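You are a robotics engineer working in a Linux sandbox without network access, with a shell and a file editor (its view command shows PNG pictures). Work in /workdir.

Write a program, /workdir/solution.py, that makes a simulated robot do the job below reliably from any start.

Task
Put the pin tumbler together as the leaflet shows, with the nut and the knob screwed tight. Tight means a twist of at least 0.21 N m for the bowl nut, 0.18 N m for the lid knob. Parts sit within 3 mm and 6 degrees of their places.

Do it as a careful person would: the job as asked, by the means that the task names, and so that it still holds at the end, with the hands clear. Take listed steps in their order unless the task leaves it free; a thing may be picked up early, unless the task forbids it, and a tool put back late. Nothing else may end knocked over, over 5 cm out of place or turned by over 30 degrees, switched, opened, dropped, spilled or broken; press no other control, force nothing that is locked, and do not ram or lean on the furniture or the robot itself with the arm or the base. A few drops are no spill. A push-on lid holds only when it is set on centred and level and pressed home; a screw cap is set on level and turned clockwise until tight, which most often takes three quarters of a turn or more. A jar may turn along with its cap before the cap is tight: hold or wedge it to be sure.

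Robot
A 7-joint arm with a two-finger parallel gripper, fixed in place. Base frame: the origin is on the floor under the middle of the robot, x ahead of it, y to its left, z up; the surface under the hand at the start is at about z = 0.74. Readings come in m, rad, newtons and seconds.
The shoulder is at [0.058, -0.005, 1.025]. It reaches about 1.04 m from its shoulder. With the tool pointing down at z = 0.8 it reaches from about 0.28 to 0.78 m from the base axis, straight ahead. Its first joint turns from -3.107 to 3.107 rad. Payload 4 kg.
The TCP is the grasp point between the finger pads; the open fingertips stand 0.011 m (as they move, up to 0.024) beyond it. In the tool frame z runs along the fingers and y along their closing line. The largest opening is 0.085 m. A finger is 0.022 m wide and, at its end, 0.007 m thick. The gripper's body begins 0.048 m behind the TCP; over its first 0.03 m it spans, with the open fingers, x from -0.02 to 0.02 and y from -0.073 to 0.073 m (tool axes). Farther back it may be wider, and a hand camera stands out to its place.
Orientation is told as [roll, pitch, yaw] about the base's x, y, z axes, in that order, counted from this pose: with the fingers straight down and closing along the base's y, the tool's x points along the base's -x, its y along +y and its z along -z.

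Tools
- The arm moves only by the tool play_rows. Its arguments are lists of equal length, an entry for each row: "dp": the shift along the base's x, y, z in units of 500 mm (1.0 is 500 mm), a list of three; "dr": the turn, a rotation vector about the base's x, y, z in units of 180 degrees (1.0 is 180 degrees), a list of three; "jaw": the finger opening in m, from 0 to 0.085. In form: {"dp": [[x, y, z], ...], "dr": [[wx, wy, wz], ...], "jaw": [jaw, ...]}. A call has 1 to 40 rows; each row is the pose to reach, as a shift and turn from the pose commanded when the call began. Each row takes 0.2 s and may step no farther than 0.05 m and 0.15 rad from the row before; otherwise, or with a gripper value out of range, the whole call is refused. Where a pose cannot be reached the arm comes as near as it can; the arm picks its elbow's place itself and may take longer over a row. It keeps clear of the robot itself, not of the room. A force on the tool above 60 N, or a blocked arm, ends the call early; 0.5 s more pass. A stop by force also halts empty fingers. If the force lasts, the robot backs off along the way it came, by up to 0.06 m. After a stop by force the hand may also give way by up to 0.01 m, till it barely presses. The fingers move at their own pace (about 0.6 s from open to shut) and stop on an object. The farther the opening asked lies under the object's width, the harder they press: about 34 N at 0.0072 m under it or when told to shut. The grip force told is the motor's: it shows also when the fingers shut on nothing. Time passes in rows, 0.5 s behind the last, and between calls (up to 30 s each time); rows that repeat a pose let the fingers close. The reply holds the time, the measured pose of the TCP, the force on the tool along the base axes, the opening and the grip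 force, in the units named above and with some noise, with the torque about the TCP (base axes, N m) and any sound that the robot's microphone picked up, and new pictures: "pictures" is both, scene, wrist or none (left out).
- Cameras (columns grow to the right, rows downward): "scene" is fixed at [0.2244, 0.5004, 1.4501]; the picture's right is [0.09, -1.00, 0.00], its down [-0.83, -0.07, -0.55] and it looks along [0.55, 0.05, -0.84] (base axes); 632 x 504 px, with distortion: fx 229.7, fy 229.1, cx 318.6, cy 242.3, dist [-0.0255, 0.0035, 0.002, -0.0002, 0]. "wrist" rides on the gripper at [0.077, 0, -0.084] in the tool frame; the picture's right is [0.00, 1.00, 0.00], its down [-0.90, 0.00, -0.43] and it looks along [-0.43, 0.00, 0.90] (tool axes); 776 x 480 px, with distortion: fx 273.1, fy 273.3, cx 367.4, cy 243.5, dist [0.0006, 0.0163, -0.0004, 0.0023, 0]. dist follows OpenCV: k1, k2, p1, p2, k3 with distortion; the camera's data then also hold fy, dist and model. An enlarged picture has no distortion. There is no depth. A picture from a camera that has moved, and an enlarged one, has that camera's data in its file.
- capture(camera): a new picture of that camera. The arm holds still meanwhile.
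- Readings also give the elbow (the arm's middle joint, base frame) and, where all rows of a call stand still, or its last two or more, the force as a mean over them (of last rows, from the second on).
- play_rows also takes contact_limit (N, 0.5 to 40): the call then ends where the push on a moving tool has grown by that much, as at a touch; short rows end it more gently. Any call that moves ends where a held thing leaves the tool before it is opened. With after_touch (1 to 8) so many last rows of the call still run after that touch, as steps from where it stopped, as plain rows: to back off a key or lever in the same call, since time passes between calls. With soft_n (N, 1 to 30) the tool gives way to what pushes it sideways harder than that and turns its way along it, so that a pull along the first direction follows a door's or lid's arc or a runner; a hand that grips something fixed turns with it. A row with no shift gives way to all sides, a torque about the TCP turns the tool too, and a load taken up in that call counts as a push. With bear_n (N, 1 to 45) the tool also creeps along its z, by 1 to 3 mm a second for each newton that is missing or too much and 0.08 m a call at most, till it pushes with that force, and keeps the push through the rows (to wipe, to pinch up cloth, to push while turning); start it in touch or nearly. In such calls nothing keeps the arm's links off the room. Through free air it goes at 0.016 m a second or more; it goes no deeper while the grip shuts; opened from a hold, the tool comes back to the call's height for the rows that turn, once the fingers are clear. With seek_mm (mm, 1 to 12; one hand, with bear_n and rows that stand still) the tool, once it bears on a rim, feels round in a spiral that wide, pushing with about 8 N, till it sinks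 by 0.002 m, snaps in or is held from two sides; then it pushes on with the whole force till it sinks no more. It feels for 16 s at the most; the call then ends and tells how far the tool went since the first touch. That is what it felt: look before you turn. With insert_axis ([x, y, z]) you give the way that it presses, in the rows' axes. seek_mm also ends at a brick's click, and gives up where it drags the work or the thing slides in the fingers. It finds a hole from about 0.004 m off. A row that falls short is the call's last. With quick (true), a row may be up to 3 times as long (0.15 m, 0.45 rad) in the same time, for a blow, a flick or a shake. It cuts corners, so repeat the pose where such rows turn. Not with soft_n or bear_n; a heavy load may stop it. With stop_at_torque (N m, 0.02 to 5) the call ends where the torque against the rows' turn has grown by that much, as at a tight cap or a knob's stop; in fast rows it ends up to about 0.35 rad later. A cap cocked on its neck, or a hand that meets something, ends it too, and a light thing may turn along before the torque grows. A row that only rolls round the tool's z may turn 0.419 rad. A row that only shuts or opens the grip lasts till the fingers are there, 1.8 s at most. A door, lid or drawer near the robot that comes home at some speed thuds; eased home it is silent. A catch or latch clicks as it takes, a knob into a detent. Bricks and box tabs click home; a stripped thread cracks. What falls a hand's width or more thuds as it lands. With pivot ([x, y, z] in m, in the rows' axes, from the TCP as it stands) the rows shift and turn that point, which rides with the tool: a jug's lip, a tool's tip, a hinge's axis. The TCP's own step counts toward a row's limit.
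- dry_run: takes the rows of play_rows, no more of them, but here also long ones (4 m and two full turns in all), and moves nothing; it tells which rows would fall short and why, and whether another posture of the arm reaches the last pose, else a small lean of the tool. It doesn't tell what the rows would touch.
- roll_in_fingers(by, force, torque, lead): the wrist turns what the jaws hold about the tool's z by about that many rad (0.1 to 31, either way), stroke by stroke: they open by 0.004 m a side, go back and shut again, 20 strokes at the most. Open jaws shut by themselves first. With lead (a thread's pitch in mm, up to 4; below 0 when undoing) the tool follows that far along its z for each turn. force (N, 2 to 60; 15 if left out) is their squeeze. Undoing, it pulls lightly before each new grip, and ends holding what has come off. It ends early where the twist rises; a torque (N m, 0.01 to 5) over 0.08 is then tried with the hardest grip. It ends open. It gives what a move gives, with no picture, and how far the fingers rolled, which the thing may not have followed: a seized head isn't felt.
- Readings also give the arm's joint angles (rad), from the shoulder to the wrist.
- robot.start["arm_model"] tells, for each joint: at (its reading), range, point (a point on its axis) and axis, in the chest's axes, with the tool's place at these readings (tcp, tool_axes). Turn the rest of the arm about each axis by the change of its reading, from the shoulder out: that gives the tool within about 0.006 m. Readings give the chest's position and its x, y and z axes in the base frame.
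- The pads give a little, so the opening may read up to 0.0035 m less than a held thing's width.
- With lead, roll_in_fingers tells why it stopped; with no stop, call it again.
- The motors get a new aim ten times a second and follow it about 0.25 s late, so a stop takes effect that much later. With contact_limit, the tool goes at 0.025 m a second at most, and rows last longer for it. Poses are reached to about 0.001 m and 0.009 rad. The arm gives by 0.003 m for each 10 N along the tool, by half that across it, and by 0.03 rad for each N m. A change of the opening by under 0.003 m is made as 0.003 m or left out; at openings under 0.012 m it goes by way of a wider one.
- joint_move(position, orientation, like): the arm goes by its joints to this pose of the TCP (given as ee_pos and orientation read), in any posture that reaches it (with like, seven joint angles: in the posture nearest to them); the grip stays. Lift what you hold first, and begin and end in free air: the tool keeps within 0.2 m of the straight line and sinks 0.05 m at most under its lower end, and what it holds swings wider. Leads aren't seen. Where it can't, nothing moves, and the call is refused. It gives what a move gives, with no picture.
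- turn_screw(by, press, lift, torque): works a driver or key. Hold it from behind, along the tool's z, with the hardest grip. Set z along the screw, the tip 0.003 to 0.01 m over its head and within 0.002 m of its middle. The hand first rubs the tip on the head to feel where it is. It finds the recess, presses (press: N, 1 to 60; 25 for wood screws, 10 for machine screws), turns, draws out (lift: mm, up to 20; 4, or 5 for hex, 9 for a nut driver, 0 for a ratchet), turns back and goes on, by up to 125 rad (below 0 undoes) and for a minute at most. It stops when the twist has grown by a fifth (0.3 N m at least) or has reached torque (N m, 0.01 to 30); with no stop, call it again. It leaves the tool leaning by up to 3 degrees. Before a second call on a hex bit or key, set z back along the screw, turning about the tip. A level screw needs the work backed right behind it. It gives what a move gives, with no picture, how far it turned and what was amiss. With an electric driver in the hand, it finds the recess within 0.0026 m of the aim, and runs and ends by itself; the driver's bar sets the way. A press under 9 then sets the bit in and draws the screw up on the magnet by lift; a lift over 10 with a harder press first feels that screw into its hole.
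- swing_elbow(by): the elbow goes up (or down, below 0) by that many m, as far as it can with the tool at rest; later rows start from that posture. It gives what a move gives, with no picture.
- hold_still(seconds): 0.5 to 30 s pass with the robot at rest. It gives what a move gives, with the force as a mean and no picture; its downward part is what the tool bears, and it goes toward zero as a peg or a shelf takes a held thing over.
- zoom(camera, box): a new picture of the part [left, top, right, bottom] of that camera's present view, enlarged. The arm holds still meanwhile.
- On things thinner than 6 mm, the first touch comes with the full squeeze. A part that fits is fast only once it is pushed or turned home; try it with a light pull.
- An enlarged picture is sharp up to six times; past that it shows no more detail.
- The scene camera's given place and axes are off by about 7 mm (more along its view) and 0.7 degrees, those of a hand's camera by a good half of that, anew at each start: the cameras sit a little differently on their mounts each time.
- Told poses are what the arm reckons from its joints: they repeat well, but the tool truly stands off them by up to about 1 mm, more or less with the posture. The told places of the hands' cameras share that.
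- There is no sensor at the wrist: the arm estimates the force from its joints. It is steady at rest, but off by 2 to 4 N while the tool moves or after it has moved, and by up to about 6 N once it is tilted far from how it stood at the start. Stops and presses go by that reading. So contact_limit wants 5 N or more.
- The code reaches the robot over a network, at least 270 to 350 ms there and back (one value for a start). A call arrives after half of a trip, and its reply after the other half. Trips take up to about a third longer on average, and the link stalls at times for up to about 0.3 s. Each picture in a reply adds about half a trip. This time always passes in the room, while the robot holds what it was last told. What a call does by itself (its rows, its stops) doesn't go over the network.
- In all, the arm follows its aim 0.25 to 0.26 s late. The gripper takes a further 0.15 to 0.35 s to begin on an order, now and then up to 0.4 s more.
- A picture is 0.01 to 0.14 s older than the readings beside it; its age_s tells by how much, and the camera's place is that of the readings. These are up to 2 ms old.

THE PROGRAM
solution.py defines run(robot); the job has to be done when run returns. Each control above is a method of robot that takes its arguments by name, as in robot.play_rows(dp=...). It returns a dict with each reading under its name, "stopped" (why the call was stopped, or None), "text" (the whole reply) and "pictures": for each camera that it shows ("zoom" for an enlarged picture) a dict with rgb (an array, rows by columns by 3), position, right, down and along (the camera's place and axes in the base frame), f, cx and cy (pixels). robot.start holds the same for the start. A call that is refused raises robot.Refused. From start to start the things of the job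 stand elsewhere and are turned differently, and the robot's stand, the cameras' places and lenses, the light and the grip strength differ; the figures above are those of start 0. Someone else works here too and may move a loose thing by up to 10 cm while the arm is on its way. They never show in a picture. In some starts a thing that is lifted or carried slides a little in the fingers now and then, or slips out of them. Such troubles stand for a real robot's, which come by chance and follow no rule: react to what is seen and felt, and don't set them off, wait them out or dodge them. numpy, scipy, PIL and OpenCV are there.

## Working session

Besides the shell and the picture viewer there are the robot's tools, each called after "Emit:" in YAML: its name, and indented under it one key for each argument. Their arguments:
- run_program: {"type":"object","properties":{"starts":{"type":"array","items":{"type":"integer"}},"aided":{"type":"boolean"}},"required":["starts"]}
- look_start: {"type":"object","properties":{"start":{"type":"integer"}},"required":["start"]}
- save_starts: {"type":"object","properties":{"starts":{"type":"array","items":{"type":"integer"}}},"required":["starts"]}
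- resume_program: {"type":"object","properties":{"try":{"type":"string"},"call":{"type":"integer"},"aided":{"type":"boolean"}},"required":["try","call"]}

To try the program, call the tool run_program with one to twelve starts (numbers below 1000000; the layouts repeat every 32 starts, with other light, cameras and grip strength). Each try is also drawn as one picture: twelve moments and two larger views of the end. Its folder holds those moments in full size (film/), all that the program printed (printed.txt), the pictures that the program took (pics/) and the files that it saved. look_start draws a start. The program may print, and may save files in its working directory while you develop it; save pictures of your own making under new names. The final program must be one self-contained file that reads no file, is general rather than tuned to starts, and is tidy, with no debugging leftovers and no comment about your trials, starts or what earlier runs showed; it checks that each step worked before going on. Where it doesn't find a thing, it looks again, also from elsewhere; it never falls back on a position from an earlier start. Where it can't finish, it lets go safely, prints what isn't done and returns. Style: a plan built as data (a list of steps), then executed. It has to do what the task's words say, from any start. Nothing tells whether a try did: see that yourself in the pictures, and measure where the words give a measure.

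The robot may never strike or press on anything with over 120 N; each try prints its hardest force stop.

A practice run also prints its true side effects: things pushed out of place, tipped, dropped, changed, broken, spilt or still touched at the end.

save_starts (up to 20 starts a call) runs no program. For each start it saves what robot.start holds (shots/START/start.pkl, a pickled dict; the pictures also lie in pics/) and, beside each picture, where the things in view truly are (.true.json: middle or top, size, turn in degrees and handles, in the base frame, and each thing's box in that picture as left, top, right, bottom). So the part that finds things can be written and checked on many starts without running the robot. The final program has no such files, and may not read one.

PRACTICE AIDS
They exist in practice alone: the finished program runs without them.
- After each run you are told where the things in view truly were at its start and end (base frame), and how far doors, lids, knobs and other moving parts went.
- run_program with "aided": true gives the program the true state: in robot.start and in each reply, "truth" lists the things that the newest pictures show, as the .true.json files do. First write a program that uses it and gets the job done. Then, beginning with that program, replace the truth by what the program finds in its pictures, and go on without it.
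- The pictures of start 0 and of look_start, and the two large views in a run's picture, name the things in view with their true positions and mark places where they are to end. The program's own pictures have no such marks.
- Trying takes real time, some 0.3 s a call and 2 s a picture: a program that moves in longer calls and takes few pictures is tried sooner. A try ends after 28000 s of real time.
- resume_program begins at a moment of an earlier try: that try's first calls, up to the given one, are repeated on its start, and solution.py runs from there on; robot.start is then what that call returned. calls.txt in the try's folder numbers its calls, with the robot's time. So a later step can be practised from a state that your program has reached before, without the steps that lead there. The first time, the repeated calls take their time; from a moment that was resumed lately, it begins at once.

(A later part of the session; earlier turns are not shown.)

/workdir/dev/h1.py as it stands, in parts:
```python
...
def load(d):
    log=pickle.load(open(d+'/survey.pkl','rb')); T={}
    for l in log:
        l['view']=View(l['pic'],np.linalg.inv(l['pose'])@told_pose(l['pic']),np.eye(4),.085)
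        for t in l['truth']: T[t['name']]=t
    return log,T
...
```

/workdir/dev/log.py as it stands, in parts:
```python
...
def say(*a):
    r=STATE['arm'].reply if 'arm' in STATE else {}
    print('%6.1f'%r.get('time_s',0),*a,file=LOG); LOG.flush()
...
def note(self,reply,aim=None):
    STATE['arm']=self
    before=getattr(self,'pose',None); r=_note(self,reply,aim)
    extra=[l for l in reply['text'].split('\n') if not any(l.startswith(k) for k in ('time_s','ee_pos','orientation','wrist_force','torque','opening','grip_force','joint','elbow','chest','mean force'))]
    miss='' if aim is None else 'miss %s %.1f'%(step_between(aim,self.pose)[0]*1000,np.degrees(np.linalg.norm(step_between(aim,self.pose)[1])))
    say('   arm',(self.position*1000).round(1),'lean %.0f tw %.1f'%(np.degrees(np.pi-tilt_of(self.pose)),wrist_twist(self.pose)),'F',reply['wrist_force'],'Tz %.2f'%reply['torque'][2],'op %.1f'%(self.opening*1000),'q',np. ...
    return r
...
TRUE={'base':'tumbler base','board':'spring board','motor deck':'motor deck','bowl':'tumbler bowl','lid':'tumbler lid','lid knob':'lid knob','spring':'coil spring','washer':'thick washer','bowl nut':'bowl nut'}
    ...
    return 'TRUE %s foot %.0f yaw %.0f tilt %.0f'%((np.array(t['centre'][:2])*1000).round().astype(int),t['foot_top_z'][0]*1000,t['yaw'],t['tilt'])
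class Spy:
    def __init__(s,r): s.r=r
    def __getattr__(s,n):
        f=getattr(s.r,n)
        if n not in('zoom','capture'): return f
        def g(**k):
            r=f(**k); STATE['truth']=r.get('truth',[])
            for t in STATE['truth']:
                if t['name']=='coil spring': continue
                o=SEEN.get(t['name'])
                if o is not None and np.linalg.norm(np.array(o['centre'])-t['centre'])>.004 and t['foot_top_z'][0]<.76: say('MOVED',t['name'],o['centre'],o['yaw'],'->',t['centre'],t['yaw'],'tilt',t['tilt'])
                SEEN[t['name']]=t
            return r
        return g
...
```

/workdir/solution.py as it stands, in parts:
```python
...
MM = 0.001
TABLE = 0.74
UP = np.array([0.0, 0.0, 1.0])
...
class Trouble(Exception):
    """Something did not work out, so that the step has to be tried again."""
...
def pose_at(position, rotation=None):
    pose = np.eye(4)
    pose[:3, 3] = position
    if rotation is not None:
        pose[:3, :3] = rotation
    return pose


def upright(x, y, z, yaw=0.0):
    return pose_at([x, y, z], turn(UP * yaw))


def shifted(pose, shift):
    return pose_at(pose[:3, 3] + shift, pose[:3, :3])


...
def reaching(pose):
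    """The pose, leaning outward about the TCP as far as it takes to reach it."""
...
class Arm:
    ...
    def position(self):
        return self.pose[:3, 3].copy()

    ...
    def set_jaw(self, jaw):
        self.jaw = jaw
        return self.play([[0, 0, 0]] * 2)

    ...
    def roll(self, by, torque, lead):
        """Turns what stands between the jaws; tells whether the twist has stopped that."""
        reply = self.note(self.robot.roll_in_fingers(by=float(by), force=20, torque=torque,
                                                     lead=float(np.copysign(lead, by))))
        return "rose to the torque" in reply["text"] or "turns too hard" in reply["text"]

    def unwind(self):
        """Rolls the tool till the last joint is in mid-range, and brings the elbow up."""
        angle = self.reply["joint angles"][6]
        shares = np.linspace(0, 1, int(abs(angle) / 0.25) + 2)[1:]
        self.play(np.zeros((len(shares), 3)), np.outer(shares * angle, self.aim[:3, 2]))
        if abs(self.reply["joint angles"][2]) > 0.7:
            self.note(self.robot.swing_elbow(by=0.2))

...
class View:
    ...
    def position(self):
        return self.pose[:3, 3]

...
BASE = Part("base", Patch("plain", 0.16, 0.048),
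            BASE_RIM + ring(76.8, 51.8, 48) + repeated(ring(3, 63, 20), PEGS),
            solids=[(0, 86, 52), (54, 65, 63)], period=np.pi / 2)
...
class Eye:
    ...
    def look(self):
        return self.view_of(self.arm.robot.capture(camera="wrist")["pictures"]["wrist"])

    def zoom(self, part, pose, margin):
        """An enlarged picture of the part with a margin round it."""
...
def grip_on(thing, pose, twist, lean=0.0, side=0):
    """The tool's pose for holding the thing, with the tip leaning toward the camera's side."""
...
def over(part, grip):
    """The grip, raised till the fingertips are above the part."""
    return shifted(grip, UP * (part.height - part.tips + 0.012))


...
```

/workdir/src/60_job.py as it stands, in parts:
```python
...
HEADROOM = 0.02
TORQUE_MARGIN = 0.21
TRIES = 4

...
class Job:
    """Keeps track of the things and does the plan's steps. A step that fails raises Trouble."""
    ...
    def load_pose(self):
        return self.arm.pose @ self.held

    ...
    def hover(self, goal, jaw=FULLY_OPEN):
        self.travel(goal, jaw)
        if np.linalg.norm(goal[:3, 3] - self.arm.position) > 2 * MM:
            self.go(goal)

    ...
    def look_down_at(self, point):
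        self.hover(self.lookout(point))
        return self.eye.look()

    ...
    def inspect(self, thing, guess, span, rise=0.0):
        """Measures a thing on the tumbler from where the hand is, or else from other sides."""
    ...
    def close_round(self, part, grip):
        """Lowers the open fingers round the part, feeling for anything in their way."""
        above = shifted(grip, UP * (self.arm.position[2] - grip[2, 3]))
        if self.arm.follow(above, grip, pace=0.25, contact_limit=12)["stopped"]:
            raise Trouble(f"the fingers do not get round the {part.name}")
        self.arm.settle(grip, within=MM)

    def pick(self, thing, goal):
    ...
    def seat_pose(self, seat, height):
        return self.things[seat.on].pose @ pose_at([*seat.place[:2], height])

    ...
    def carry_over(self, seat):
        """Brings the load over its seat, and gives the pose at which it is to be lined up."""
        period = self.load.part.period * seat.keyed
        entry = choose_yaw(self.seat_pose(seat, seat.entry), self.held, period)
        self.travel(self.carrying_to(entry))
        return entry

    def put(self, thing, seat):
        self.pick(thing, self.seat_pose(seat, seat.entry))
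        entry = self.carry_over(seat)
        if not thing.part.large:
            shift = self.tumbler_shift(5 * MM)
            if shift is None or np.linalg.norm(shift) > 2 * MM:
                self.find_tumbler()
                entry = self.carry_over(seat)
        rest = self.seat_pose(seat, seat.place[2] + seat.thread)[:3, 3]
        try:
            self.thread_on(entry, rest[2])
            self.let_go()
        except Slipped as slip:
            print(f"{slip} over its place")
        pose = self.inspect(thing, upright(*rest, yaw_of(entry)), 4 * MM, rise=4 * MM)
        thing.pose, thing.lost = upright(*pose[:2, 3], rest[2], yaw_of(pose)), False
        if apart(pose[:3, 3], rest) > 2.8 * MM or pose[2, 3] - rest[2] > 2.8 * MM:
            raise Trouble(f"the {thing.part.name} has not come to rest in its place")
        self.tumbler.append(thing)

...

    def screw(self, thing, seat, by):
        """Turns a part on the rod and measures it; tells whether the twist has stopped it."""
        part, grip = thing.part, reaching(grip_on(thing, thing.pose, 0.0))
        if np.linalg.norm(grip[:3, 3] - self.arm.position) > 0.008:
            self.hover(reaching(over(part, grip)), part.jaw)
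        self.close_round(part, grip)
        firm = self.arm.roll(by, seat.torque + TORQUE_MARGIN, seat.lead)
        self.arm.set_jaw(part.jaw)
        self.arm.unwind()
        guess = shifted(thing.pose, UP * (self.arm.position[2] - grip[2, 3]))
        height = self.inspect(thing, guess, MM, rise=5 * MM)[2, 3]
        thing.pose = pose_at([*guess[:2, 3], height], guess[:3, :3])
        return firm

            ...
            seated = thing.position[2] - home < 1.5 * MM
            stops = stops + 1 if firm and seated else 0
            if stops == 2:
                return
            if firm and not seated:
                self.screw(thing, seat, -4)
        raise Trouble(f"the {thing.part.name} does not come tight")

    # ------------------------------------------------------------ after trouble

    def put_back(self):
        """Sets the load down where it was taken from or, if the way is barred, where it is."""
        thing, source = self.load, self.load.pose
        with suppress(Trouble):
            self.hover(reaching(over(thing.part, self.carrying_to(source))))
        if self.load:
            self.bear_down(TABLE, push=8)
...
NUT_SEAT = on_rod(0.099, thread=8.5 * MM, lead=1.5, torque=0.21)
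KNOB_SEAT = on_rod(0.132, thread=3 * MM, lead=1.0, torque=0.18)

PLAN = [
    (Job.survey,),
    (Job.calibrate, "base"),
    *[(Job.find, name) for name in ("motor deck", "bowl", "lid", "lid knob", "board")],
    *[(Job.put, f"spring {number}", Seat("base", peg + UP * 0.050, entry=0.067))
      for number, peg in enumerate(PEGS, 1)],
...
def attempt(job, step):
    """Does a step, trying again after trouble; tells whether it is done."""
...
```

```bash
cd /workdir; grep -v CORR runs/015_start12/log.txt | sed -n '/put spring 3/,/put spring 4/p' | head -24 | cut -c1-230; echo ...; grep -v '   arm' runs/015_start12/log.txt | sed -n '/put spring 3/,/put spring 4/p' | cut -c1-170 | sed -n '4,200p' | grep -v ' held ' | head -70
```

```text
 123.3 STEP put spring 3
 125.0    arm [614.7 434.  872.6] lean 0 tw 0.0 F [-0.4, 0.8, -2.6] Tz -0.19 op 34.9 q [-0.4  0.4  1.6 -0.1] miss [-0.5 -0.5 -0.6] 0.1 
 128.7    arm [583.4 187.7 873.7] lean 0 tw -1.0 F [-2.3, 0.3, -1.9] Tz -0.08 op 34.9 q [-0.2  0.1  1.1 -1.1] miss [ 0.7 -0.5  0.5] 0.4 
 130.3    arm [582.2 187.9 821.1] lean 0 tw -1.0 F [-2.2, -0.6, -0.3] Tz 0.09 op 34.9 q [-0.1  0.1  0.9 -1.1] miss [-0.5 -0.3 -0.7] 0.2 
 130.3  measure #29 spring q 0.90 [581.7 188.4 748. ] yaw -39 tilt 0.0 off [-1.   0.3  0. ] TRUE [582 188] foot 748 yaw -39 tilt 0
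 133.4    arm [581.5 188.  781.2] lean 0 tw -1.0 F [-0.2, 0.6, 0.4] Tz 0.00 op 34.9 q [-0.1  0.1  0.9 -1.1] miss [-0.2 -0.4  0.4] 0.1 
 135.0    arm [581.5 188.  781.2] lean 0 tw -1.0 F [0.0, 0.0, 0.4] Tz -0.02 op 18.7 q [-0.1  0.1  0.9 -1.1] miss [-0.1 -0.3  0.3] 0.0 
 135.0  measure #30 spring q 0.82 [581.8 188.1 748. ] yaw -39 tilt 0.0 off [ 0.1 -0.4  0. ] TRUE [582 188] foot 748 yaw -39 tilt 0
 137.4    arm [581.7 188.4 881.4] lean 0 tw -1.0 F [0.2, -1.8, -1.0] Tz -0.20 op 0.0 q [-0.2  0.1  1.1 -1.1] miss [0.1 0.2 0.2] 0.0 stopped in row 5: the held thing left the tool; the commanded pose is now the measured one
 137.4 TROUBLE the spring has slipped out of the fingers
 141.2    arm [ 587.1  356.5 1030.8] lean 25 tw 0.0 F [0.1, 0.9, -0.9] Tz -0.07 op 85.0 q [-0.5  0.4  0.9 -0.2] miss [-0.4  0.4  0.3] 0.2 
 141.2  measure #31 base q 0.69 [615.4 374.9 740. ] yaw -0 tilt 0.0 off [0.2 0.2 0. ] TRUE [615 375] foot 740 yaw -45 tilt 0
 144.4    arm [ 550.3  177.4 1030.9] lean 26 tw 0.0 F [0.7, 0.3, -0.3] Tz 0.03 op 85.0 q [-0.4  0.2  0.7 -0.2] miss [-0.3  0.2  0.4] 0.4 
 144.4  measure #32 spring q 0.89 [582.5 187.3 740. ] yaw 0 tilt 0.0 off [ 0.5 -1.2  0. ] TRUE [582 188] foot 748 yaw -55 tilt 0
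 148.4    arm [582.9 186.9 847.8] lean 0 tw -1.0 F [1.4, 1.8, -0.8] Tz -0.01 op 34.9 q [-0.1  0.1  1.  -1.1] miss [ 0.4 -0.4 -0.4] 0.4 
 149.8    arm [582.1 186.9 813.6] lean 0 tw -1.0 F [-0.5, 1.1, -0.2] Tz -0.04 op 34.9 q [-0.1  0.1  0.9 -1.1] miss [-0.4 -0.4 -0.2] 0.4 
 149.8  measure #33 spring q 0.64 [577.5 191.6 740. ] yaw 0 tilt 0.0 off [-5.   4.3  0. ] TRUE [582 188] foot 748 yaw -55 tilt 0
 153.2    arm [577.9 191.2 772.4] lean 0 tw -1.0 F [-1.1, -0.6, -0.4] Tz 0.00 op 34.9 q [-0.1  0.1  0.8 -1.1] miss [ 0.4 -0.4 -0.4] 0.3 
 154.8    arm [577.7 191.7 772.7] lean 0 tw -1.0 F [-0.3, -0.8, -0.6] Tz -0.05 op 18.4 q [-0.1  0.1  0.8 -1.1] miss [0.1 0.2 0. ] 0.3 
 154.8  measure #34 spring q 0.57 None off None TRUE [583 188] foot 748 yaw -55 tilt 1
 157.4    arm [577.5 191.5 881.5] lean 0 tw -1.0 F [0.1, 0.1, -1.6] Tz -0.20 op 18.4 q [-0.1  0.1  1.1 -1.1] miss [-0.1 -0.   0.8] 0.2 
 161.2    arm [555.4 375.3 880.3] lean 0 tw -0.0 F [0.0, 1.1, -0.6] Tz -0.07 op 18.4 q [-0.4  0.4  1.3 -0.2] miss [-0.3 -0.  -0.4] 0.5 
 161.2  measure #35 base q 0.88 [615.  374.2 740. ] yaw -0 tilt 0.0 off [-0.2 -0.5  0. ] TRUE [615 375] foot 740 yaw -45 tilt 0
 161.2  held #36 spring q 0.56 None TRUE [561 379] foot 856 yaw 19 tilt 1
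...
 137.4 TROUBLE the spring has slipped out of the fingers
 141.2  measure #31 base q 0.69 [615.4 374.9 740. ] yaw -0 tilt 0.0 off [0.2 0.2 0. ] TRUE [615 375] foot 740 yaw -45 tilt 0
 144.4  measure #32 spring q 0.89 [582.5 187.3 740. ] yaw 0 tilt 0.0 off [ 0.5 -1.2  0. ] TRUE [582 188] foot 748 yaw -55 tilt 0
 149.8  measure #33 spring q 0.64 [577.5 191.6 740. ] yaw 0 tilt 0.0 off [-5.   4.3  0. ] TRUE [582 188] foot 748 yaw -55 tilt 0
 154.8  measure #34 spring q 0.57 None off None TRUE [583 188] foot 748 yaw -55 tilt 1
 161.2  measure #35 base q 0.88 [615.  374.2 740. ] yaw -0 tilt 0.0 off [-0.2 -0.5  0. ] TRUE [615 375] foot 740 yaw -45 tilt 0
 228.4 TROUBLE the spring does not go down to its place
 247.6  measure #54 base q 0.69 [615.1 375.2 740. ] yaw -0 tilt 0.0 off [-0.   0.5  0. ] TRUE [615 375] foot 740 yaw -45 tilt 0
 250.6  measure #55 spring q 0.88 [582.8 187.6 740. ] yaw 0 tilt 0.0 off [ 5.3 -4.   0. ] TRUE [582 188] foot 748 yaw -54 tilt 0
 256.1  measure #56 spring q 0.60 [577.4 191.9 740. ] yaw 0 tilt 0.0 off [-5.4  4.3  0. ] TRUE [582 188] foot 748 yaw -54 tilt 0
 261.2  measure #57 spring q 0.66 [574.7 192.9 740. ] yaw 0 tilt 0.0 off [-2.7  1.   0. ] TRUE [582 188] foot 748 yaw -54 tilt 0
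 267.4  measure #58 base q 0.87 [615.1 374.5 740. ] yaw -0 tilt 0.0 off [-0.1 -0.2  0. ] TRUE [615 375] foot 740 yaw -45 tilt 0
 330.1 TROUBLE the spring does not go down to its place
 349.6  measure #78 base q 0.72 [615.2 375.  740. ] yaw -0 tilt 0.0 off [0.  0.3 0. ] TRUE [615 375] foot 740 yaw -45 tilt 0
 352.6  measure #79 spring q 0.92 [582.3 187.7 740. ] yaw 0 tilt 0.0 off [ 7.6 -5.2  0. ] TRUE [582 188] foot 748 yaw -54 tilt 0
 358.0  measure #80 spring q 0.62 [576.9 192.  740. ] yaw 0 tilt 0.0 off [-5.4  4.3  0. ] TRUE [582 188] foot 748 yaw -54 tilt 0
 363.0  measure #81 spring q 0.66 [574.7 193.6 740. ] yaw 0 tilt 0.0 off [-2.1  1.6  0. ] TRUE [582 188] foot 748 yaw -54 tilt 0
 369.4  measure #82 base q 0.86 [615.1 374.4 740. ] yaw -0 tilt 0.0 off [-0.  -0.3  0. ] TRUE [615 375] foot 740 yaw -45 tilt 0
 397.8  measure #90 spring q 0.17 None off None TRUE [584 393] foot 788 yaw -58 tilt 90
 402.5  measure #91 spring q 0.22 None off None TRUE [584 393] foot 788 yaw -58 tilt 90
 409.0  measure #92 spring q 0.18 None off None TRUE [584 393] foot 788 yaw -58 tilt 90
 417.5  measure #93 spring q 0.22 None off None TRUE [584 393] foot 788 yaw -58 tilt 90
 417.5 TROUBLE the spring does not show where it should be
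 423.4  measure #94 base q 0.73 [615.3 375.1 740. ] yaw -0 tilt 0.0 off [0.1 0.4 0. ] TRUE [615 375] foot 740 yaw -45 tilt 0
 428.7  measure #95 spring q 0.20 None off None TRUE [584 393] foot 788 yaw -58 tilt 90
 433.9  measure #96 spring q 0.37 None off None TRUE [584 393] foot 788 yaw -58 tilt 90
 439.0  measure #98 spring q 0.31 None off None TRUE [613 163] foot 748 yaw -39 tilt 0
 443.1  measure #99 spring q 0.12 None off None TRUE [584 393] foot 788 yaw -58 tilt 90
 446.3  measure #100 spring q 0.18 None off None TRUE [613 163] foot 748 yaw -39 tilt 0
 449.5  measure #101 spring q 0.37 None off None TRUE [613 163] foot 748 yaw -39 tilt 0
 460.8  measure #103 spring q 0.00 None off None TRUE [675 375] foot 790 yaw 34 tilt 0
 465.1  measure #104 spring q 0.34 None off None TRUE [615 435] foot 790 yaw 40 tilt 0
 469.1  measure #105 spring q 0.24 None off None TRUE [584 393] foot 788 yaw -58 tilt 90
 472.6  measure #106 spring q 0.09 None off None TRUE [615 435] foot 790 yaw 40 tilt 0
 481.5  measure #108 spring q 0.17 None off None TRUE [613 163] foot 748 yaw -39 tilt 0
 484.5  measure #109 spring q 0.16 None off None TRUE [675 375] foot 790 yaw 34 tilt 0
 486.5  measure #110 spring q 0.19 None off None TRUE [675 375] foot 790 yaw 34 tilt 0
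 489.2  measure #111 spring q 0.17 None off None TRUE [675 375] foot 790 yaw 34 tilt 0
 497.8  measure #113 spring q 0.94 [613.1 162.4 740. ] yaw 0 tilt 0.0 off [ -7.  -10.5   0. ] TRUE [613 163] foot 748 yaw -39 tilt 0
 502.8  measure #114 spring q 0.59 None off None TRUE [613 163] foot 748 yaw -39 tilt 0
 507.7  measure #115 spring q 0.51 None off None TRUE [613 162] foot 748 yaw -39 tilt 0
 513.8  measure #116 base q 0.90 [615.1 374.3 740. ] yaw -0 tilt 0.0 off [-0.  -0.4  0. ] TRUE [615 375] foot 740 yaw -45 tilt 0
 524.2  measure #120 spring q 0.89 [555.  374.5 790. ] yaw 63 tilt 0.0 off [-0.7 -0.6  0. ] TRUE [555 375] foot 790 yaw 24 tilt 0
 524.2 STEP put spring 4
```

```bash
cd /workdir && for s in 1 2 14; do echo == $s; sed -n '/STEP tighten nut/,$p' runs/015_start$s/log.txt | grep -E 'rolled|measure|TROUBLE|STEP|UNDO|STRIP|END' | sed -e 's/lean.*Tz/Tz/' -e 's/ q \[[^]]*\]//' -e 's/yaw [-0-9]* tilt 0.0 off//' -e 's/stopped: the twist at the wrist//' | cut -c1-150 | head -$([ $s = 1 ] && echo 24 || echo 44); done; echo; sed -n '/STEP tighten lid/,$p' runs/015_start1/log.txt | grep -E 'rolled|measure|TROUBLE|STEP|UNDO|STRIP|END' | sed -e 's/lean.*Tz/Tz/' -e 's/ q \[[^]]*\]//' | cut -c1-190
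```

```text
== 1
 312.9 STEP tighten nut
 384.0    arm [474.6 445.  929.1] Tz 0.01 op 47.4  fingers rolled: 15.359 | strokes: 6
 388.7  measure #68 bowl nut q 0.77 [474.1 445.  904.3]  [ 0.4 -0.3  0.5] TRUE [474 445] foot 904 yaw -129 tilt 0
 456.3    arm [474.  445.4 927.2] Tz -0.07 op 47.7  fingers rolled: 15.533 | strokes: 6
 460.9  measure #69 bowl nut q 0.80 [474.3 445.3 901.1]  [ 0.6 -0.  -1.3] TRUE [474 445] foot 901 yaw 62 tilt 0
 513.4    arm [473.4 445.2 925.5] Tz 0.12 op 46.6  fingers rolled: 8.133 | strokes: 5 | stopped: it turns too hard, or the strokes slip, at about 0.38
 517.8  measure #70 bowl nut q 0.77 [474.5 446.4 899.9]  [ 0.8  1.1 -0.5] TRUE [473 446] foot 899 yaw 22 tilt 0
 561.8    arm [473.8 445.8 924.7] Tz 0.05 op 47.7  fingers rolled: 7.976 | strokes: 4
 565.4  measure #71 bowl nut q 0.83 [474.4 446.5 900.5]  [0.7 1.3 1.1] TRUE [474 446] foot 899 yaw 19 tilt 0
 621.6    arm [474.4 445.5 924.5] Tz -0.04 op 47.7  fingers rolled: 10.088 | strokes: 5
 624.3  measure #72 bowl nut q 0.79 [474.6 446.4 900.4]  [0.9 1.1 0.9] TRUE [474 446] foot 899 yaw 17 tilt 0
 680.1    arm [473.5 446.4 924.9] Tz -0.07 op 48.1  fingers rolled: 10.036 | strokes: 5
 682.8  measure #73 bowl nut q 0.79 [474.6 446.3 900.3]  [ 0.9  1.  -0. ] TRUE [473 446] foot 899 yaw 15 tilt 0
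 736.1    arm [473.5 445.6 925.5] Tz 0.07 op 47.7  fingers rolled: 9.355 | strokes: 5
 738.4  measure #74 bowl nut q 0.79 [474.3 446.3 900.6]  [0.6 1.  0.1] TRUE [473 446] foot 899 yaw 14 tilt 0
 773.3    arm [473.4 445.6 924.5] Tz 0.00 op 48.1  fingers rolled: 3.979 | strokes: 4 | stopped: it turns too hard, or the strokes slip, at about 0.40
 776.4  measure #75 bowl nut q 0.81 [474.6 446.3 900.5]  [1.  1.  0.8] TRUE [473 446] foot 899 yaw 14 tilt 0
 805.4    arm [474.  443.7 926.5] Tz 0.03 op 48.5  fingers rolled: -3.997 | strokes: 3
 808.2  measure #76 bowl nut q 0.79 [474.3 446.4 900.2]  [ 0.6  1.2 -1.8] TRUE [474 446] foot 899 yaw 17 tilt 0
 852.5    arm [473.9 446.1 924.3] Tz -0.03 op 47.7  fingers rolled: 9.093 | strokes: 4
 857.2  measure #77 bowl nut q 0.82 [474.6 446.2 900.7]  [1.  0.9 0.8] TRUE [474 446] foot 899 yaw 14 tilt 0
 893.8    arm [473.2 445.6 924.6] Tz -0.02 op 48.1  fingers rolled: 3.979 | strokes: 4 | stopped: it turns too hard, or the strokes slip, at about 0.3
 896.9  measure #78 bowl nut q 0.79 [474.4 446.3 900.2]  [0.7 1.1 0.3] TRUE [474 446] foot 899 yaw 13 tilt 0
 896.9 TROUBLE the bowl nut does not come tight
== 2
 307.7 STEP tighten nut
 379.9    arm [472.8 374.6 927.8] Tz -0.21 op 46.8  fingers rolled: 15.882 | strokes: 6
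 384.7  measure #68 bowl nut q 0.87 [473.5 374.8 904.7]  [ 0.8 -0.1  1.8] TRUE [474 374] foot 904 yaw -163 tilt 0
 452.6    arm [472.6 375.2 925.5] Tz -0.08 op 47.6  fingers rolled: 15.882 | strokes: 6
 457.3  measure #69 bowl nut q 0.86 [473.5 375.3 900.8]  [0.8 0.4 0.4] TRUE [474 375] foot 900 yaw 8 tilt 0
 501.8    arm [472.4 375.5 924. ] Tz 0.14 op 47.6  fingers rolled: 6.475 | strokes: 5 |  rose to the torque asked for
 504.3  measure #70 bowl nut q 0.82 [473.2 376.  899.5]  [ 0.5  1.1 -0.1] TRUE [474 375] foot 899 yaw 15 tilt 0
 519.2    arm [472.5 375.5 924.3] Tz 0.09 op 47.2  fingers rolled: 0.192 | strokes: 2 |  rose to the torque asked for
 521.6  measure #71 bowl nut q 0.81 [473.3 376.2 899.3]  [ 0.6  1.3 -0.7] TRUE [474 375] foot 899 yaw 13 tilt 0
 521.6 STEP put lid
 529.0  measure #72 lid q 0.89 [686.5 217.9 740. ]  [ 0.5 -0.3  0. ] TRUE [687 217] foot 740 yaw -175 tilt 0
 533.0  measure #73 lid q 0.90 [686.6 217.7 740. ]  [ 0.1 -0.2  0. ] TRUE [687 217] foot 740 yaw -175 tilt 0
 550.0  measure #77 lid q 0.89 [473.2 375.4 910. ]  [0.  0.4 0. ] TRUE [474 375] foot 910 yaw -150 tilt 0
 550.0 STEP put lid knob
 558.1  measure #78 lid knob q 0.87 [826.9  66.3 740. ]  [ 0.9 -0.3  0. ] TRUE [827  65] foot 740 yaw -79 tilt 0
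 563.3  measure #79 lid knob q 0.82 [827.1  66.3 740. ]  [ 0.2 -0.   0. ] TRUE [828  65] foot 740 yaw -79 tilt 2
 571.2  measure #80 lid q 1.00 [473.1 375.3 910. ]  [-0.1 -0.2  0. ] TRUE [474 375] foot 910 yaw -150 tilt 0
 582.6  measure #84 lid knob q 0.72 [473.4 375.5 936.7]  [0.3 0.5 1.7] TRUE [474 375] foot 936 yaw -40 tilt 0
 582.6 STEP tighten lid knob
 653.4    arm [473.5 375.1 960.7] Tz 0.07 op 53.6  fingers rolled: 15.708 | strokes: 6
 658.1  measure #85 lid knob q 0.84 [473.  374.8 933.1]  [-0.4 -0.7  0.5] TRUE [474 375] foot 933 yaw 141 tilt 0
 718.2    arm [473.  376.2 960.1] Tz 0.14 op 53.2  fingers rolled: 10.071 | strokes: 6 |  rose to the torque asked for
 720.4  measure #86 lid knob q 0.83 [472.1 375.5 931.3]  [-1.3  0.1 -0.7] TRUE [473 375] foot 932 yaw -80 tilt 0
 736.3    arm [473.1 375.7 960.7] Tz 0.01 op 54.0  fingers rolled: 0.14 | strokes: 2 |  rose to the torque asked for
 738.7  measure #87 lid knob q 0.85 [472.8 375.2 931.5]  [-0.6 -0.3 -0.9] TRUE [474 375] foot 932 yaw -80 tilt 0
 738.7 STEP stand clear
 744.3 END
 744.3 STRIP 0.5
 764.1    arm [473.8 376.  960.9] Tz -0.07 op 54.0  fingers rolled: 0.297 | strokes: 2 |  rose to the torque asked for
 767.1  measure #88 lid knob q 0.89 [472.5 375.  931.3]  [-0.9 -0.5 -1.3] TRUE [473 375] foot 932 yaw -85 tilt 0
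 767.1 STRIP 0.6
 784.2    arm [473.4 376.3 959.4] Tz -0.08 op 53.2  fingers rolled: 0.471 | strokes: 2 |  rose to the torque asked for
 786.5  measure #89 lid knob q 0.91 [472.4 375.1 931.2]  [-1.  -0.4  0.1] TRUE [474 375] foot 932 yaw -94 tilt 0
 786.5 STRIP 0.7
 802.0    arm [474.2 376.3 959.5] Tz -0.04 op 52.4  fingers rolled: 0.035 | strokes: 2 |  rose to the torque asked for
 804.5  measure #90 lid knob q 0.91 [472.3 375.  931.2]  [-1.1 -0.5  0. ] TRUE [474 375] foot 932 yaw -101 tilt 0
 804.5 STRIP 0.85
 818.3    arm [472.7 375.3 960. ] Tz 0.03 op 54.0  fingers rolled: 3.002 | strokes: 2
 822.9  measure #91 lid knob q 0.90 [472.3 375.1 931.2]  [-1.1 -0.4 -0.5] TRUE [474 375] foot 932 yaw -104 tilt 0
== 14
 302.7 STEP tighten nut
 372.9    arm [579.1 339.5 928.6] Tz -0.02 op 46.7  fingers rolled: 15.359 | strokes: 6
 377.3  measure #70 bowl nut q 0.90 [579.  339.8 904.4]  [ 0.3 -0.   0.7] TRUE [579 339] foot 904 yaw -142 tilt 0
 444.8    arm [579.5 339.6 924.6] Tz -0.17 op 47.5  fingers rolled: 15.533 | strokes: 6
 449.4  measure #71 bowl nut q 0.90 [579.1 339.8 900.6]  [ 0.3 -0.   0.6] TRUE [579 339] foot 901 yaw 48 tilt 0
 496.7    arm [579.1 339.7 923. ] Tz 0.14 op 46.4  fingers rolled: 7.261 | strokes: 5 |  rose to the torque asked for
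 499.2  measure #72 bowl nut q 0.86 [579.8 340.2 899.6]  [1.1 0.4 1. ] TRUE [580 340] foot 899 yaw 7 tilt 0
 514.1    arm [579.1 339.4 924.3] Tz 0.09 op 47.5  fingers rolled: 0.209 | strokes: 2 |  rose to the torque asked for
 516.5  measure #73 bowl nut q 0.85 [579.9 340.  899.6]  [1.2 0.2 0.2] TRUE [580 339] foot 899 yaw 6 tilt 0
 516.5 STEP put lid
 523.4  measure #74 lid q 0.91 [742.6 218.5 740. ]  [-0.1 -0.2  0. ] TRUE [743 218] foot 740 yaw -47 tilt 0
 527.9  measure #75 lid q 0.90 [742.5 219.2 740. ]  [-0.1  0.7  0. ] TRUE [743 219] foot 740 yaw -47 tilt 0
 547.1  measure #79 lid q 0.93 [578.8 340.1 909.8]  [-0.3  0.3 -0.2] TRUE [579 340] foot 910 yaw -30 tilt 0
 547.1 STEP put lid knob
 554.9  measure #80 lid knob q 0.82 [875.6 119.5 740. ]  [-0.  -0.5  0. ] TRUE [876 119] foot 740 yaw -141 tilt 0
 559.9  measure #81 lid knob q 0.92 [875.5 119.3 740. ]  [-0.2 -0.2  0. ] TRUE [876 120] foot 740 yaw -141 tilt 1
 567.2  measure #82 lid q 1.00 [578.8 339.8 910. ]  [ 0.  -0.3  0. ] TRUE [579 340] foot 910 yaw -30 tilt 0
 576.9  measure #86 lid knob q 0.78 [580.1 340.4 938.7]  [0.9 0.7 3.7] TRUE [580 340] foot 936 yaw -115 tilt 0
 576.9 TROUBLE the lid knob has not come to rest in its place
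 580.3  measure #87 lid q 1.00 [578.8 340.4 910. ]  [0.  0.3 0. ] TRUE [579 340] foot 910 yaw -30 tilt 0
 583.9  measure #88 lid knob q 0.77 [578.8 339.2 935. ]  [-1.3 -1.3  0. ] TRUE [580 340] foot 936 yaw -115 tilt 0
 589.0  measure #89 lid knob q 0.80 [578.5 339.1 935. ]  [-0.3 -0.1  0. ] TRUE [580 340] foot 936 yaw -115 tilt 0
 592.3  measure #90 lid q 1.00 [578.1 339.6 910. ]  [-0.7 -0.4  0. ] TRUE [579 339] foot 910 yaw -30 tilt 0
 602.1  measure #94 lid knob q 0.81 [578.6 339.2 935.8]  [-0.5 -0.5  0.8] TRUE [579 339] foot 936 yaw -115 tilt 0
 602.1 STEP tighten lid knob
 674.4    arm [579.2 338.9 960.2] Tz 0.07 op 53.7  fingers rolled: 15.533 | strokes: 6
 679.0  measure #95 lid knob q 0.80 [578.5 339.  933.2]  [-0.1 -0.2  1.4] TRUE [579 339] foot 933 yaw 76 tilt 0
 738.0    arm [578.8 339.7 960.8] Tz 0.05 op 52.1  fingers rolled: 10.245 | strokes: 6 |  rose to the torque asked for
 740.2  measure #96 lid knob q 0.90 [578.7 339.3 931.5]  [ 0.   0.1 -0.8] TRUE [580 340] foot 932 yaw -160 tilt 0
 755.4    arm [578.8 339.8 960.3] Tz 0.12 op 52.1  fingers rolled: 0.035 | strokes: 2 |  rose to the torque asked for
 757.6  measure #97 lid knob q 0.87 [578.9 339.5 931.7]  [ 0.2  0.2 -0.4] TRUE [580 340] foot 932 yaw -169 tilt 0
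 757.6 STEP stand clear
 762.8 END

2156.9 STEP tighten lid knob
2228.7    arm [474.3 445.6 962. ] Tz -0.04 op 52.5  fingers rolled: 15.359 | strokes: 6
2233.3  measure #115 lid knob q 0.83 [473.6 444.9 933. ] yaw 53 tilt 0.0 off [-0.4  0.3 -0.5] TRUE [474 446] foot 934 yaw 113 tilt 0
2284.3    arm [473.6 445.1 958.9] Tz -0.11 op 53.6  fingers rolled: 10.053 | strokes: 5
2287.1  measure #116 lid knob q 0.86 [473.4 444.7 931.6] yaw 18 tilt 0.0 off [-0.6  0.1  0.5] TRUE [474 446] foot 932 yaw -102 tilt 0
2306.1    arm [473.5 445.4 960.4] Tz 0.05 op 54.4  fingers rolled: 0.489 | strokes: 2 | stopped: the twist at the wrist rose to the torque asked for
2308.6  measure #117 lid knob q 0.83 [473.6 444.7 931.8] yaw 54 tilt 0.0 off [-0.4  0.1 -0.7] TRUE [474 446] foot 932 yaw -126 tilt 0
2324.4    arm [473.9 445.6 958.8] Tz -0.04 op 54.0  fingers rolled: 0.192 | strokes: 2 | stopped: the twist at the wrist rose to the torque asked for
2326.9  measure #118 lid knob q 0.75 [473.3 444.9 931.4] yaw 54 tilt 0.0 off [-0.8  0.3  1.1] TRUE [474 446] foot 932 yaw -127 tilt 0
2326.9 STEP stand clear
2332.6 END
2332.6 UNDO 0.15
2351.2    arm [473.2 445.7 960.8] Tz -0.04 op 54.4  fingers rolled: -0.017 | strokes: 2 | stopped: the twist at the wrist rose to the torque asked for
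2353.6  measure #119 lid knob q 0.79 [473.  445.1 931.9] yaw 51 tilt 0.0 off [-1.   0.5 -0.5] TRUE [473 446] foot 932 yaw -128 tilt 0
2353.6 UNDO 0.2
2369.1    arm [473.8 445.4 960.9] Tz -0.01 op 54.4  fingers rolled: -0.035 | strokes: 2 | stopped: the twist at the wrist rose to the torque asked for
2371.9  measure #120 lid knob q 0.85 [473.3 444.7 931.8] yaw 51 tilt 0.0 off [-0.7  0.2 -0.6] TRUE [473 445] foot 932 yaw -128 tilt 0
2371.9 UNDO 0.25
2388.1    arm [473.7 444.7 961.3] Tz -0.07 op 54.4  fingers rolled: -0.14 | strokes: 2 | stopped: the twist at the wrist rose to the torque asked for
2390.3  measure #121 lid knob q 0.83 [473.6 444.9 932. ] yaw 53 tilt 0.0 off [-0.5  0.3 -1.2] TRUE [474 446] foot 932 yaw -127 tilt 0
2390.3 UNDO 0.3
2408.2    arm [473.1 444.3 960.5] Tz -0.02 op 54.4  fingers rolled: -0.349 | strokes: 2 | stopped: the twist at the wrist rose to the torque asked for
2410.6  measure #122 lid knob q 0.81 [473.5 444.9 931.9] yaw 54 tilt 0.0 off [-0.5  0.4  0.2] TRUE [474 446] foot 932 yaw -126 tilt 0
2410.6 UNDO 0.35
2427.2    arm [473.7 444.7 961. ] Tz 0.03 op 53.3  fingers rolled: -0.454 | strokes: 2 | stopped: the twist at the wrist rose to the torque asked for
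2429.8  measure #123 lid knob q 0.85 [473.  444.4 931.7] yaw 5 tilt 0.0 off [-1.  -0.2 -0.8] TRUE [474 446] foot 932 yaw -115 tilt 0
2429.8 UNDO 0.42
2439.9    arm [473.7 445.1 960.6] Tz 0.02 op 53.3  fingers rolled: -0.995 | strokes: 1
2442.9  measure #124 lid knob q 0.86 [473.1 444.9 931.8] yaw 61 tilt 0.0 off [-0.9  0.3  0.3] TRUE [474 446] foot 932 yaw -59 tilt 0
```

```bash
cd /workdir && python - <<'EOF'
p='src/60_job.py'; s=open(p).read()
s=s.replace("TORQUE_MARGIN = 0.21\n","TORQUE_MARGINS = (0.21, 0.17, 0.13, 0.10, 0.08)\n")
a=s.index("    def screw(self"); b=s.index("    # ------------------------------------------------------------ after trouble")
s=s[:a]+'''    def screw(self, thing, by, torque, lead):
        """Turns a part on the rod and measures it; tells whether it has held the torque."""
        part, grip = thing.part, reaching(grip_on(thing, thing.pose, 0.0))
        if np.linalg.norm(grip[:3, 3] - self.arm.position) > 0.008:
            self.hover(reaching(over(part, grip)), part.jaw)
        self.close_round(part, grip)
        firm = self.arm.roll(by, torque, lead)
        self.arm.set_jaw(part.jaw)
        self.arm.unwind()
        guess = shifted(thing.pose, UP * (self.arm.position[2] - grip[2, 3]))
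        height = self.inspect(thing, guess, MM, rise=5 * MM)[2, 3]
        thing.pose = pose_at([*guess[:2, 3], height], guess[:3, :3])
        return firm

    def tighten(self, thing, seat):
        """Screws a part down till it has twice held more than its torque at its place.

        The margin asked for shrinks with each go at the seat, since weak fingers slip early.
        """
        home = self.seat_pose(seat, seat.place[2])[2, 3]
        margins, stops = list(TORQUE_MARGINS), 0
        for _ in range(10):
            turns = (thing.position[2] - home) / MM / seat.lead
            by = 2.5 if stops else np.clip(2 * np.pi * turns + 4, 4, 30)
            firm = self.screw(thing, by, seat.torque + margins[0], seat.lead)
            gap = thing.position[2] - home
            if firm and gap > 0.55 * seat.thread:
                self.screw(thing, -4, seat.torque + margins[0], seat.lead)
                continue
            stops += firm
            if stops == 2:
                return
            if stops or turns * seat.lead < 1.5:
                margins = margins[1:] or margins
        raise Trouble(f"the {thing.part.name} does not come tight")

'''+s[b:]
s=s.replace("4 * MM, rise=4 * MM)\n        thing.pose, thing.lost","4 * MM,\n                            rise=4 * MM * thing.part.large)\n        thing.pose, thing.lost")
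s=s.replace("thread=3 * MM","thread=4 * MM")
open(p,'w').write(s)

p='dev/log.py'; s=open(p).read()
s=s.replace("    STATE['arm']=self\n","    STATE['arm']=self\n    if reply['time_s']>STATE.get('cap',1300): raise SystemError('time cap')\n")
s=s.replace('''class Spy:''','''def dropper(f):
    def g(**k):
        n=STATE.get('drop')
        if n is not None and STATE['job'].load is not None:
            if n<len(k['jaw']):
                w=STATE['job'].load.part.jaw; k['jaw']=k['jaw'][:n]+[w]*(len(k['jaw'])-n); STATE['drop']=None; STATE['arm'].jaw=w; say('DROP at row',n,'of',len(k['jaw']))
                if len(k['jaw'])>n+6:
                    for key in('dp','dr','jaw'): k[key]=k[key][:n+6]
                r=dict(f(**k)); r['stopped']=r['stopped'] or 'dropped'; return r
            STATE['drop']=n-len(k['jaw'])
        return f(**k)
    return g
class Spy:''').replace("        if n not in('zoom','capture'): return f\n","        if n=='play_rows': return dropper(f)\n        if n not in('zoom','capture'): return f\n")
open(p,'w').write(s)
EOF
cat > dev/extra_drop.py <<'EOF'

def run(robot):
    robot=Spy(robot); job=Job(robot)
    for st in PLAN[:7]: attempt(job,st)
    k={.4574:0,.5115:1,.5144:2}.get(round(robot.start['ee_pos'][0],4),3)
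    rows={'spring 1':(1,2,3,4),'spring 2':(4,3,1,2),'spring 3':(7,9,11,8),'spring 4':(13,15,8,11),'washer':(2,5,11,14),'nut':(5,2,14,11),'lid knob':(3,6,11,13),'lid':(11,13,4,7),'bowl':(12,4,7,10),'motor deck':(12,11,9,13)}
    base=job.things['base']
    for name in rows:
        st=[s for s in PLAN if s[0] is Job.put and s[1]==name][0]; th=job.things[name]; seat=st[2]
        if seat.on!='base': seat=replace(seat,on='base',entry=seat.entry+.06)
        say('STEP',name)
        try:
            job.pick(th,job.seat_pose(seat,seat.entry)); src=th.position.copy()
            STATE['drop']=rows[name][k]
            job.carry_over(seat)
            say('NOT DROPPED'); STATE['drop']=None; job.put_back(); continue
        except Trouble: pass
        STATE['drop']=None
        if job.load: job.put_back(); continue
        at=job.load_pose()[:3,3]
        job.look_down_at(at)
        r=robot.capture(camera='scene')
        job.eye.look()
        c=[t for t in STATE['truth'] if t['name']==TRUE[th.part.name]]
        say('LANDED',name,'row',rows[name][k],'src',src*1000,'hand',at*1000,[(t['centre'],t['foot_top_z'],t['tilt'],t['yaw']) for t in c])
        job.eye.zoom(BASE,upright(at[0],at[1],TABLE-.04),0.04); say('PIC',STATE['pics'])
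EOF
cat src/*.py dev/log.py dev/extra_drop.py > solution.py; python -c "
import ast,sys; ast.parse(open('solution.py').read())"
```

```text
(no output)
```

Emit:
run_program:
  starts: [1,2,4,11]
  aided: true

```text
start 1: the program ran to its end; ended at 259 s after 159 calls; force stops 0; side effects: none; picture: runs/016_start1/film.png
truly, at the start (base frame, m): coil spring middle [0.458, 0.219, 0.767], turned -49.0 degrees; coil spring middle [0.484, 0.188, 0.767], turned -49.0 degrees; coil spring middle [0.511, 0.158, 0.767], turned -49.0 degrees; coil spring middle [0.537, 0.128, 0.767], turned -49.0 degrees; motor deck middle [0.238, 0.517, 0.815], turned -24.0 degrees; tumbler bowl middle [0.316, 0.743, 0.782], turned -131.0 degrees; thick washer middle [0.566, 0.094, 0.756], turned -49.0 degrees; tumbler lid middle [0.689, 0.359, 0.751], turned -62.0 degrees; bowl nut middle [0.609, 0.045, 0.753], turned -49.0 degrees; lid knob middle [0.593, 0.183, 0.75], turned -115.0 degrees; spring board middle [0.54, 0.124, 0.749], turned -49.0 degrees
truly, at the end (base frame, m): coil spring middle [0.458, 0.219, 0.767], turned -53.0 degrees; coil spring middle [0.484, 0.189, 0.767], turned -45.0 degrees; coil spring middle [0.491, 0.217, 0.767], turned -28.0 degrees; coil spring middle [0.504, 0.263, 0.759], turned -4.0 degrees; motor deck middle [0.336, 0.496, 0.827], turned -42.0 degrees; tumbler bowl middle [0.339, 0.644, 0.782], turned -138.0 degrees; thick washer middle [0.566, 0.094, 0.756], turned -55.0 degrees; tumbler lid middle [0.544, 0.38, 0.786], turned -56.0 degrees; bowl nut middle [0.6, 0.067, 0.753], turned -31.0 degrees; lid knob middle [0.594, 0.162, 0.75], turned -118.0 degrees; tumbler base middle [0.474, 0.446, 0.771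], turned -45.0 degrees; leaflet middle [0.695, 0.669, 0.873], turned -45.0 degrees; spring board middle [0.54, 0.124, 0.749], turned -49.0 degrees

start 2: the program ran to its end; ended at 259 s after 163 calls; force stops 0; side effects: none; picture: runs/016_start2/film.png
truly, at the start (base frame, m): coil spring middle [0.41, 0.18, 0.767], turned -42.0 degrees; coil spring middle [0.44, 0.153, 0.767], turned -42.0 degrees; coil spring middle [0.47, 0.127, 0.767], turned -42.0 degrees; coil spring middle [0.5, 0.1, 0.767], turned -42.0 degrees; motor deck middle [0.203, 0.481, 0.815], turned -155.0 degrees; tumbler bowl middle [0.303, 0.705, 0.782], turned 124.0 degrees; thick washer middle [0.534, 0.07, 0.756], turned -42.0 degrees; tumbler lid middle [0.687, 0.217, 0.751], turned -175.0 degrees; bowl nut middle [0.582, 0.027, 0.753], turned -42.0 degrees; lid knob middle [0.827, 0.065, 0.75], turned -79.0 degrees; spring board middle [0.504, 0.097, 0.749], turned -42.0 degrees
truly, at the end (base frame, m): coil spring middle [0.411, 0.18, 0.767], turned -41.0 degrees; coil spring middle [0.44, 0.154, 0.767], turned -42.0 degrees; coil spring middle [0.455, 0.196, 0.759], turned -20.0 degrees; coil spring middle [0.469, 0.243, 0.75], turned -23.0 degrees; motor deck middle [0.325, 0.433, 0.815], turned 175.0 degrees; tumbler bowl middle [0.314, 0.708, 0.782], turned 122.0 degrees; thick washer middle [0.522, 0.075, 0.757], turned -55.0 degrees; tumbler lid middle [0.562, 0.294, 0.779], turned -164.0 degrees; bowl nut middle [0.582, 0.027, 0.753], turned -39.0 degrees; lid knob middle [0.775, 0.059, 0.75], turned -73.0 degrees; tumbler base middle [0.474, 0.375, 0.771], turned -45.0 degrees; spring board middle [0.504, 0.097, 0.749], turned -42.0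 degrees; leaflet middle [0.7, 0.572, 0.873], turned -48.0 degrees

start 4: the program ran to its end; ended at 284 s after 163 calls; force stops 0; side effects: none; picture: runs/016_start4/film.png
truly, at the start (base frame, m): coil spring middle [0.516, 0.124, 0.767], turned -38.0 degrees; coil spring middle [0.548, 0.099, 0.767], turned -38.0 degrees; coil spring middle [0.58, 0.075, 0.767], turned -38.0 degrees; coil spring middle [0.611, 0.05, 0.767], turned -38.0 degrees; motor deck middle [0.312, 0.406, 0.815], turned -132.0 degrees; tumbler bowl middle [0.374, 0.675, 0.782], turned 2.0 degrees; thick washer middle [0.647, 0.023, 0.756], turned -38.0 degrees; tumbler lid middle [0.717, 0.179, 0.751], turned -53.0 degrees; bowl nut middle [0.698, -0.017, 0.753], turned -38.0 degrees; lid knob middle [0.849, 0.084, 0.75], turned -178.0 degrees; spring board middle [0.615, 0.047, 0.749], turned -38.0 degrees
truly, at the end (base frame, m): coil spring middle [0.517, 0.124, 0.767], turned -40.0 degrees; coil spring middle [0.549, 0.099, 0.767], turned -35.0 degrees; coil spring middle [0.533, 0.223, 0.759], turned 0.0 degrees; coil spring middle [0.6, 0.084, 0.758], turned 19.0 degrees; motor deck middle [0.397, 0.393, 0.821], turned -132.0 degrees; tumbler bowl middle [0.394, 0.737, 0.782], turned 5.0 degrees; thick washer middle [0.589, 0.196, 0.742], turned 5.0 degrees; tumbler lid middle [0.72, 0.179, 0.751], turned -54.0 degrees; bowl nut middle [0.589, 0.264, 0.745], turned 21.0 degrees; lid knob middle [0.673, 0.19, 0.759], turned -177.0 degrees; tumbler base middle [0.544, 0.375, 0.771], turned -45.0 degrees; leaflet middle [0.743, 0.521, 0.873], turned -40.0 degrees; spring board middle [0.615, 0.047, 0.749], turned -38.0 degrees

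start 11: the program ran to its end; ended at 282 s after 166 calls; force stops 0; side effects: vt bowl was dropped, not set down; vt lid was dropped, not set down; vt nut was dropped, not set down; picture: runs/016_start11/film.png
truly, at the start (base frame, m): coil spring middle [0.495, 0.091, 0.767], turned -47.0 degrees; coil spring middle [0.523, 0.062, 0.767], turned -47.0 degrees; coil spring middle [0.55, 0.033, 0.767], turned -47.0 degrees; coil spring middle [0.577, 0.004, 0.767], turned -47.0 degrees; motor deck middle [0.278, 0.374, 0.815], turned -47.0 degrees; tumbler bowl middle [0.315, 0.633, 0.782], turned -37.0 degrees; thick washer middle [0.608, -0.029, 0.756], turned -47.0 degrees; tumbler lid middle [0.657, 0.176, 0.751], turned 124.0 degrees; bowl nut middle [0.653, -0.077, 0.753], turned -47.0 degrees; lid knob middle [0.733, -0.024, 0.75], turned -20.0 degrees; tumbler base middle [0.509, 0.339, 0.771], turned -45.0 degrees
truly, at the end (base frame, m): coil spring middle [0.495, 0.091, 0.767], turned -49.0 degrees; coil spring middle [0.523, 0.062, 0.767], turned -50.0 degrees; coil spring middle [0.53, 0.094, 0.767], turned -27.0 degrees; coil spring middle [0.542, 0.149, 0.759], turned -9.0 degrees; motor deck middle [0.504, 0.34, 0.865], turned -45.0 degrees; tumbler bowl middle [0.371, 0.511, 0.782], turned -46.0 degrees; thick washer middle [0.528, 0.27, 0.792], turned 9.0 degrees; tumbler lid middle [0.657, 0.176, 0.761], turned 120.0 degrees; bowl nut middle [0.587, 0.126, 0.745], turned -4.0 degrees; lid knob middle [0.588, 0.222, 0.75], turned 3.0 degrees; tumbler base middle [0.509, 0.339, 0.771], turned -45.0 degrees; leaflet middle [0.653, 0.645, 0.873], turned -48.0 degrees; spring board middle [0.581, 0.0, 0.749], turned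 -47.0 degrees
```

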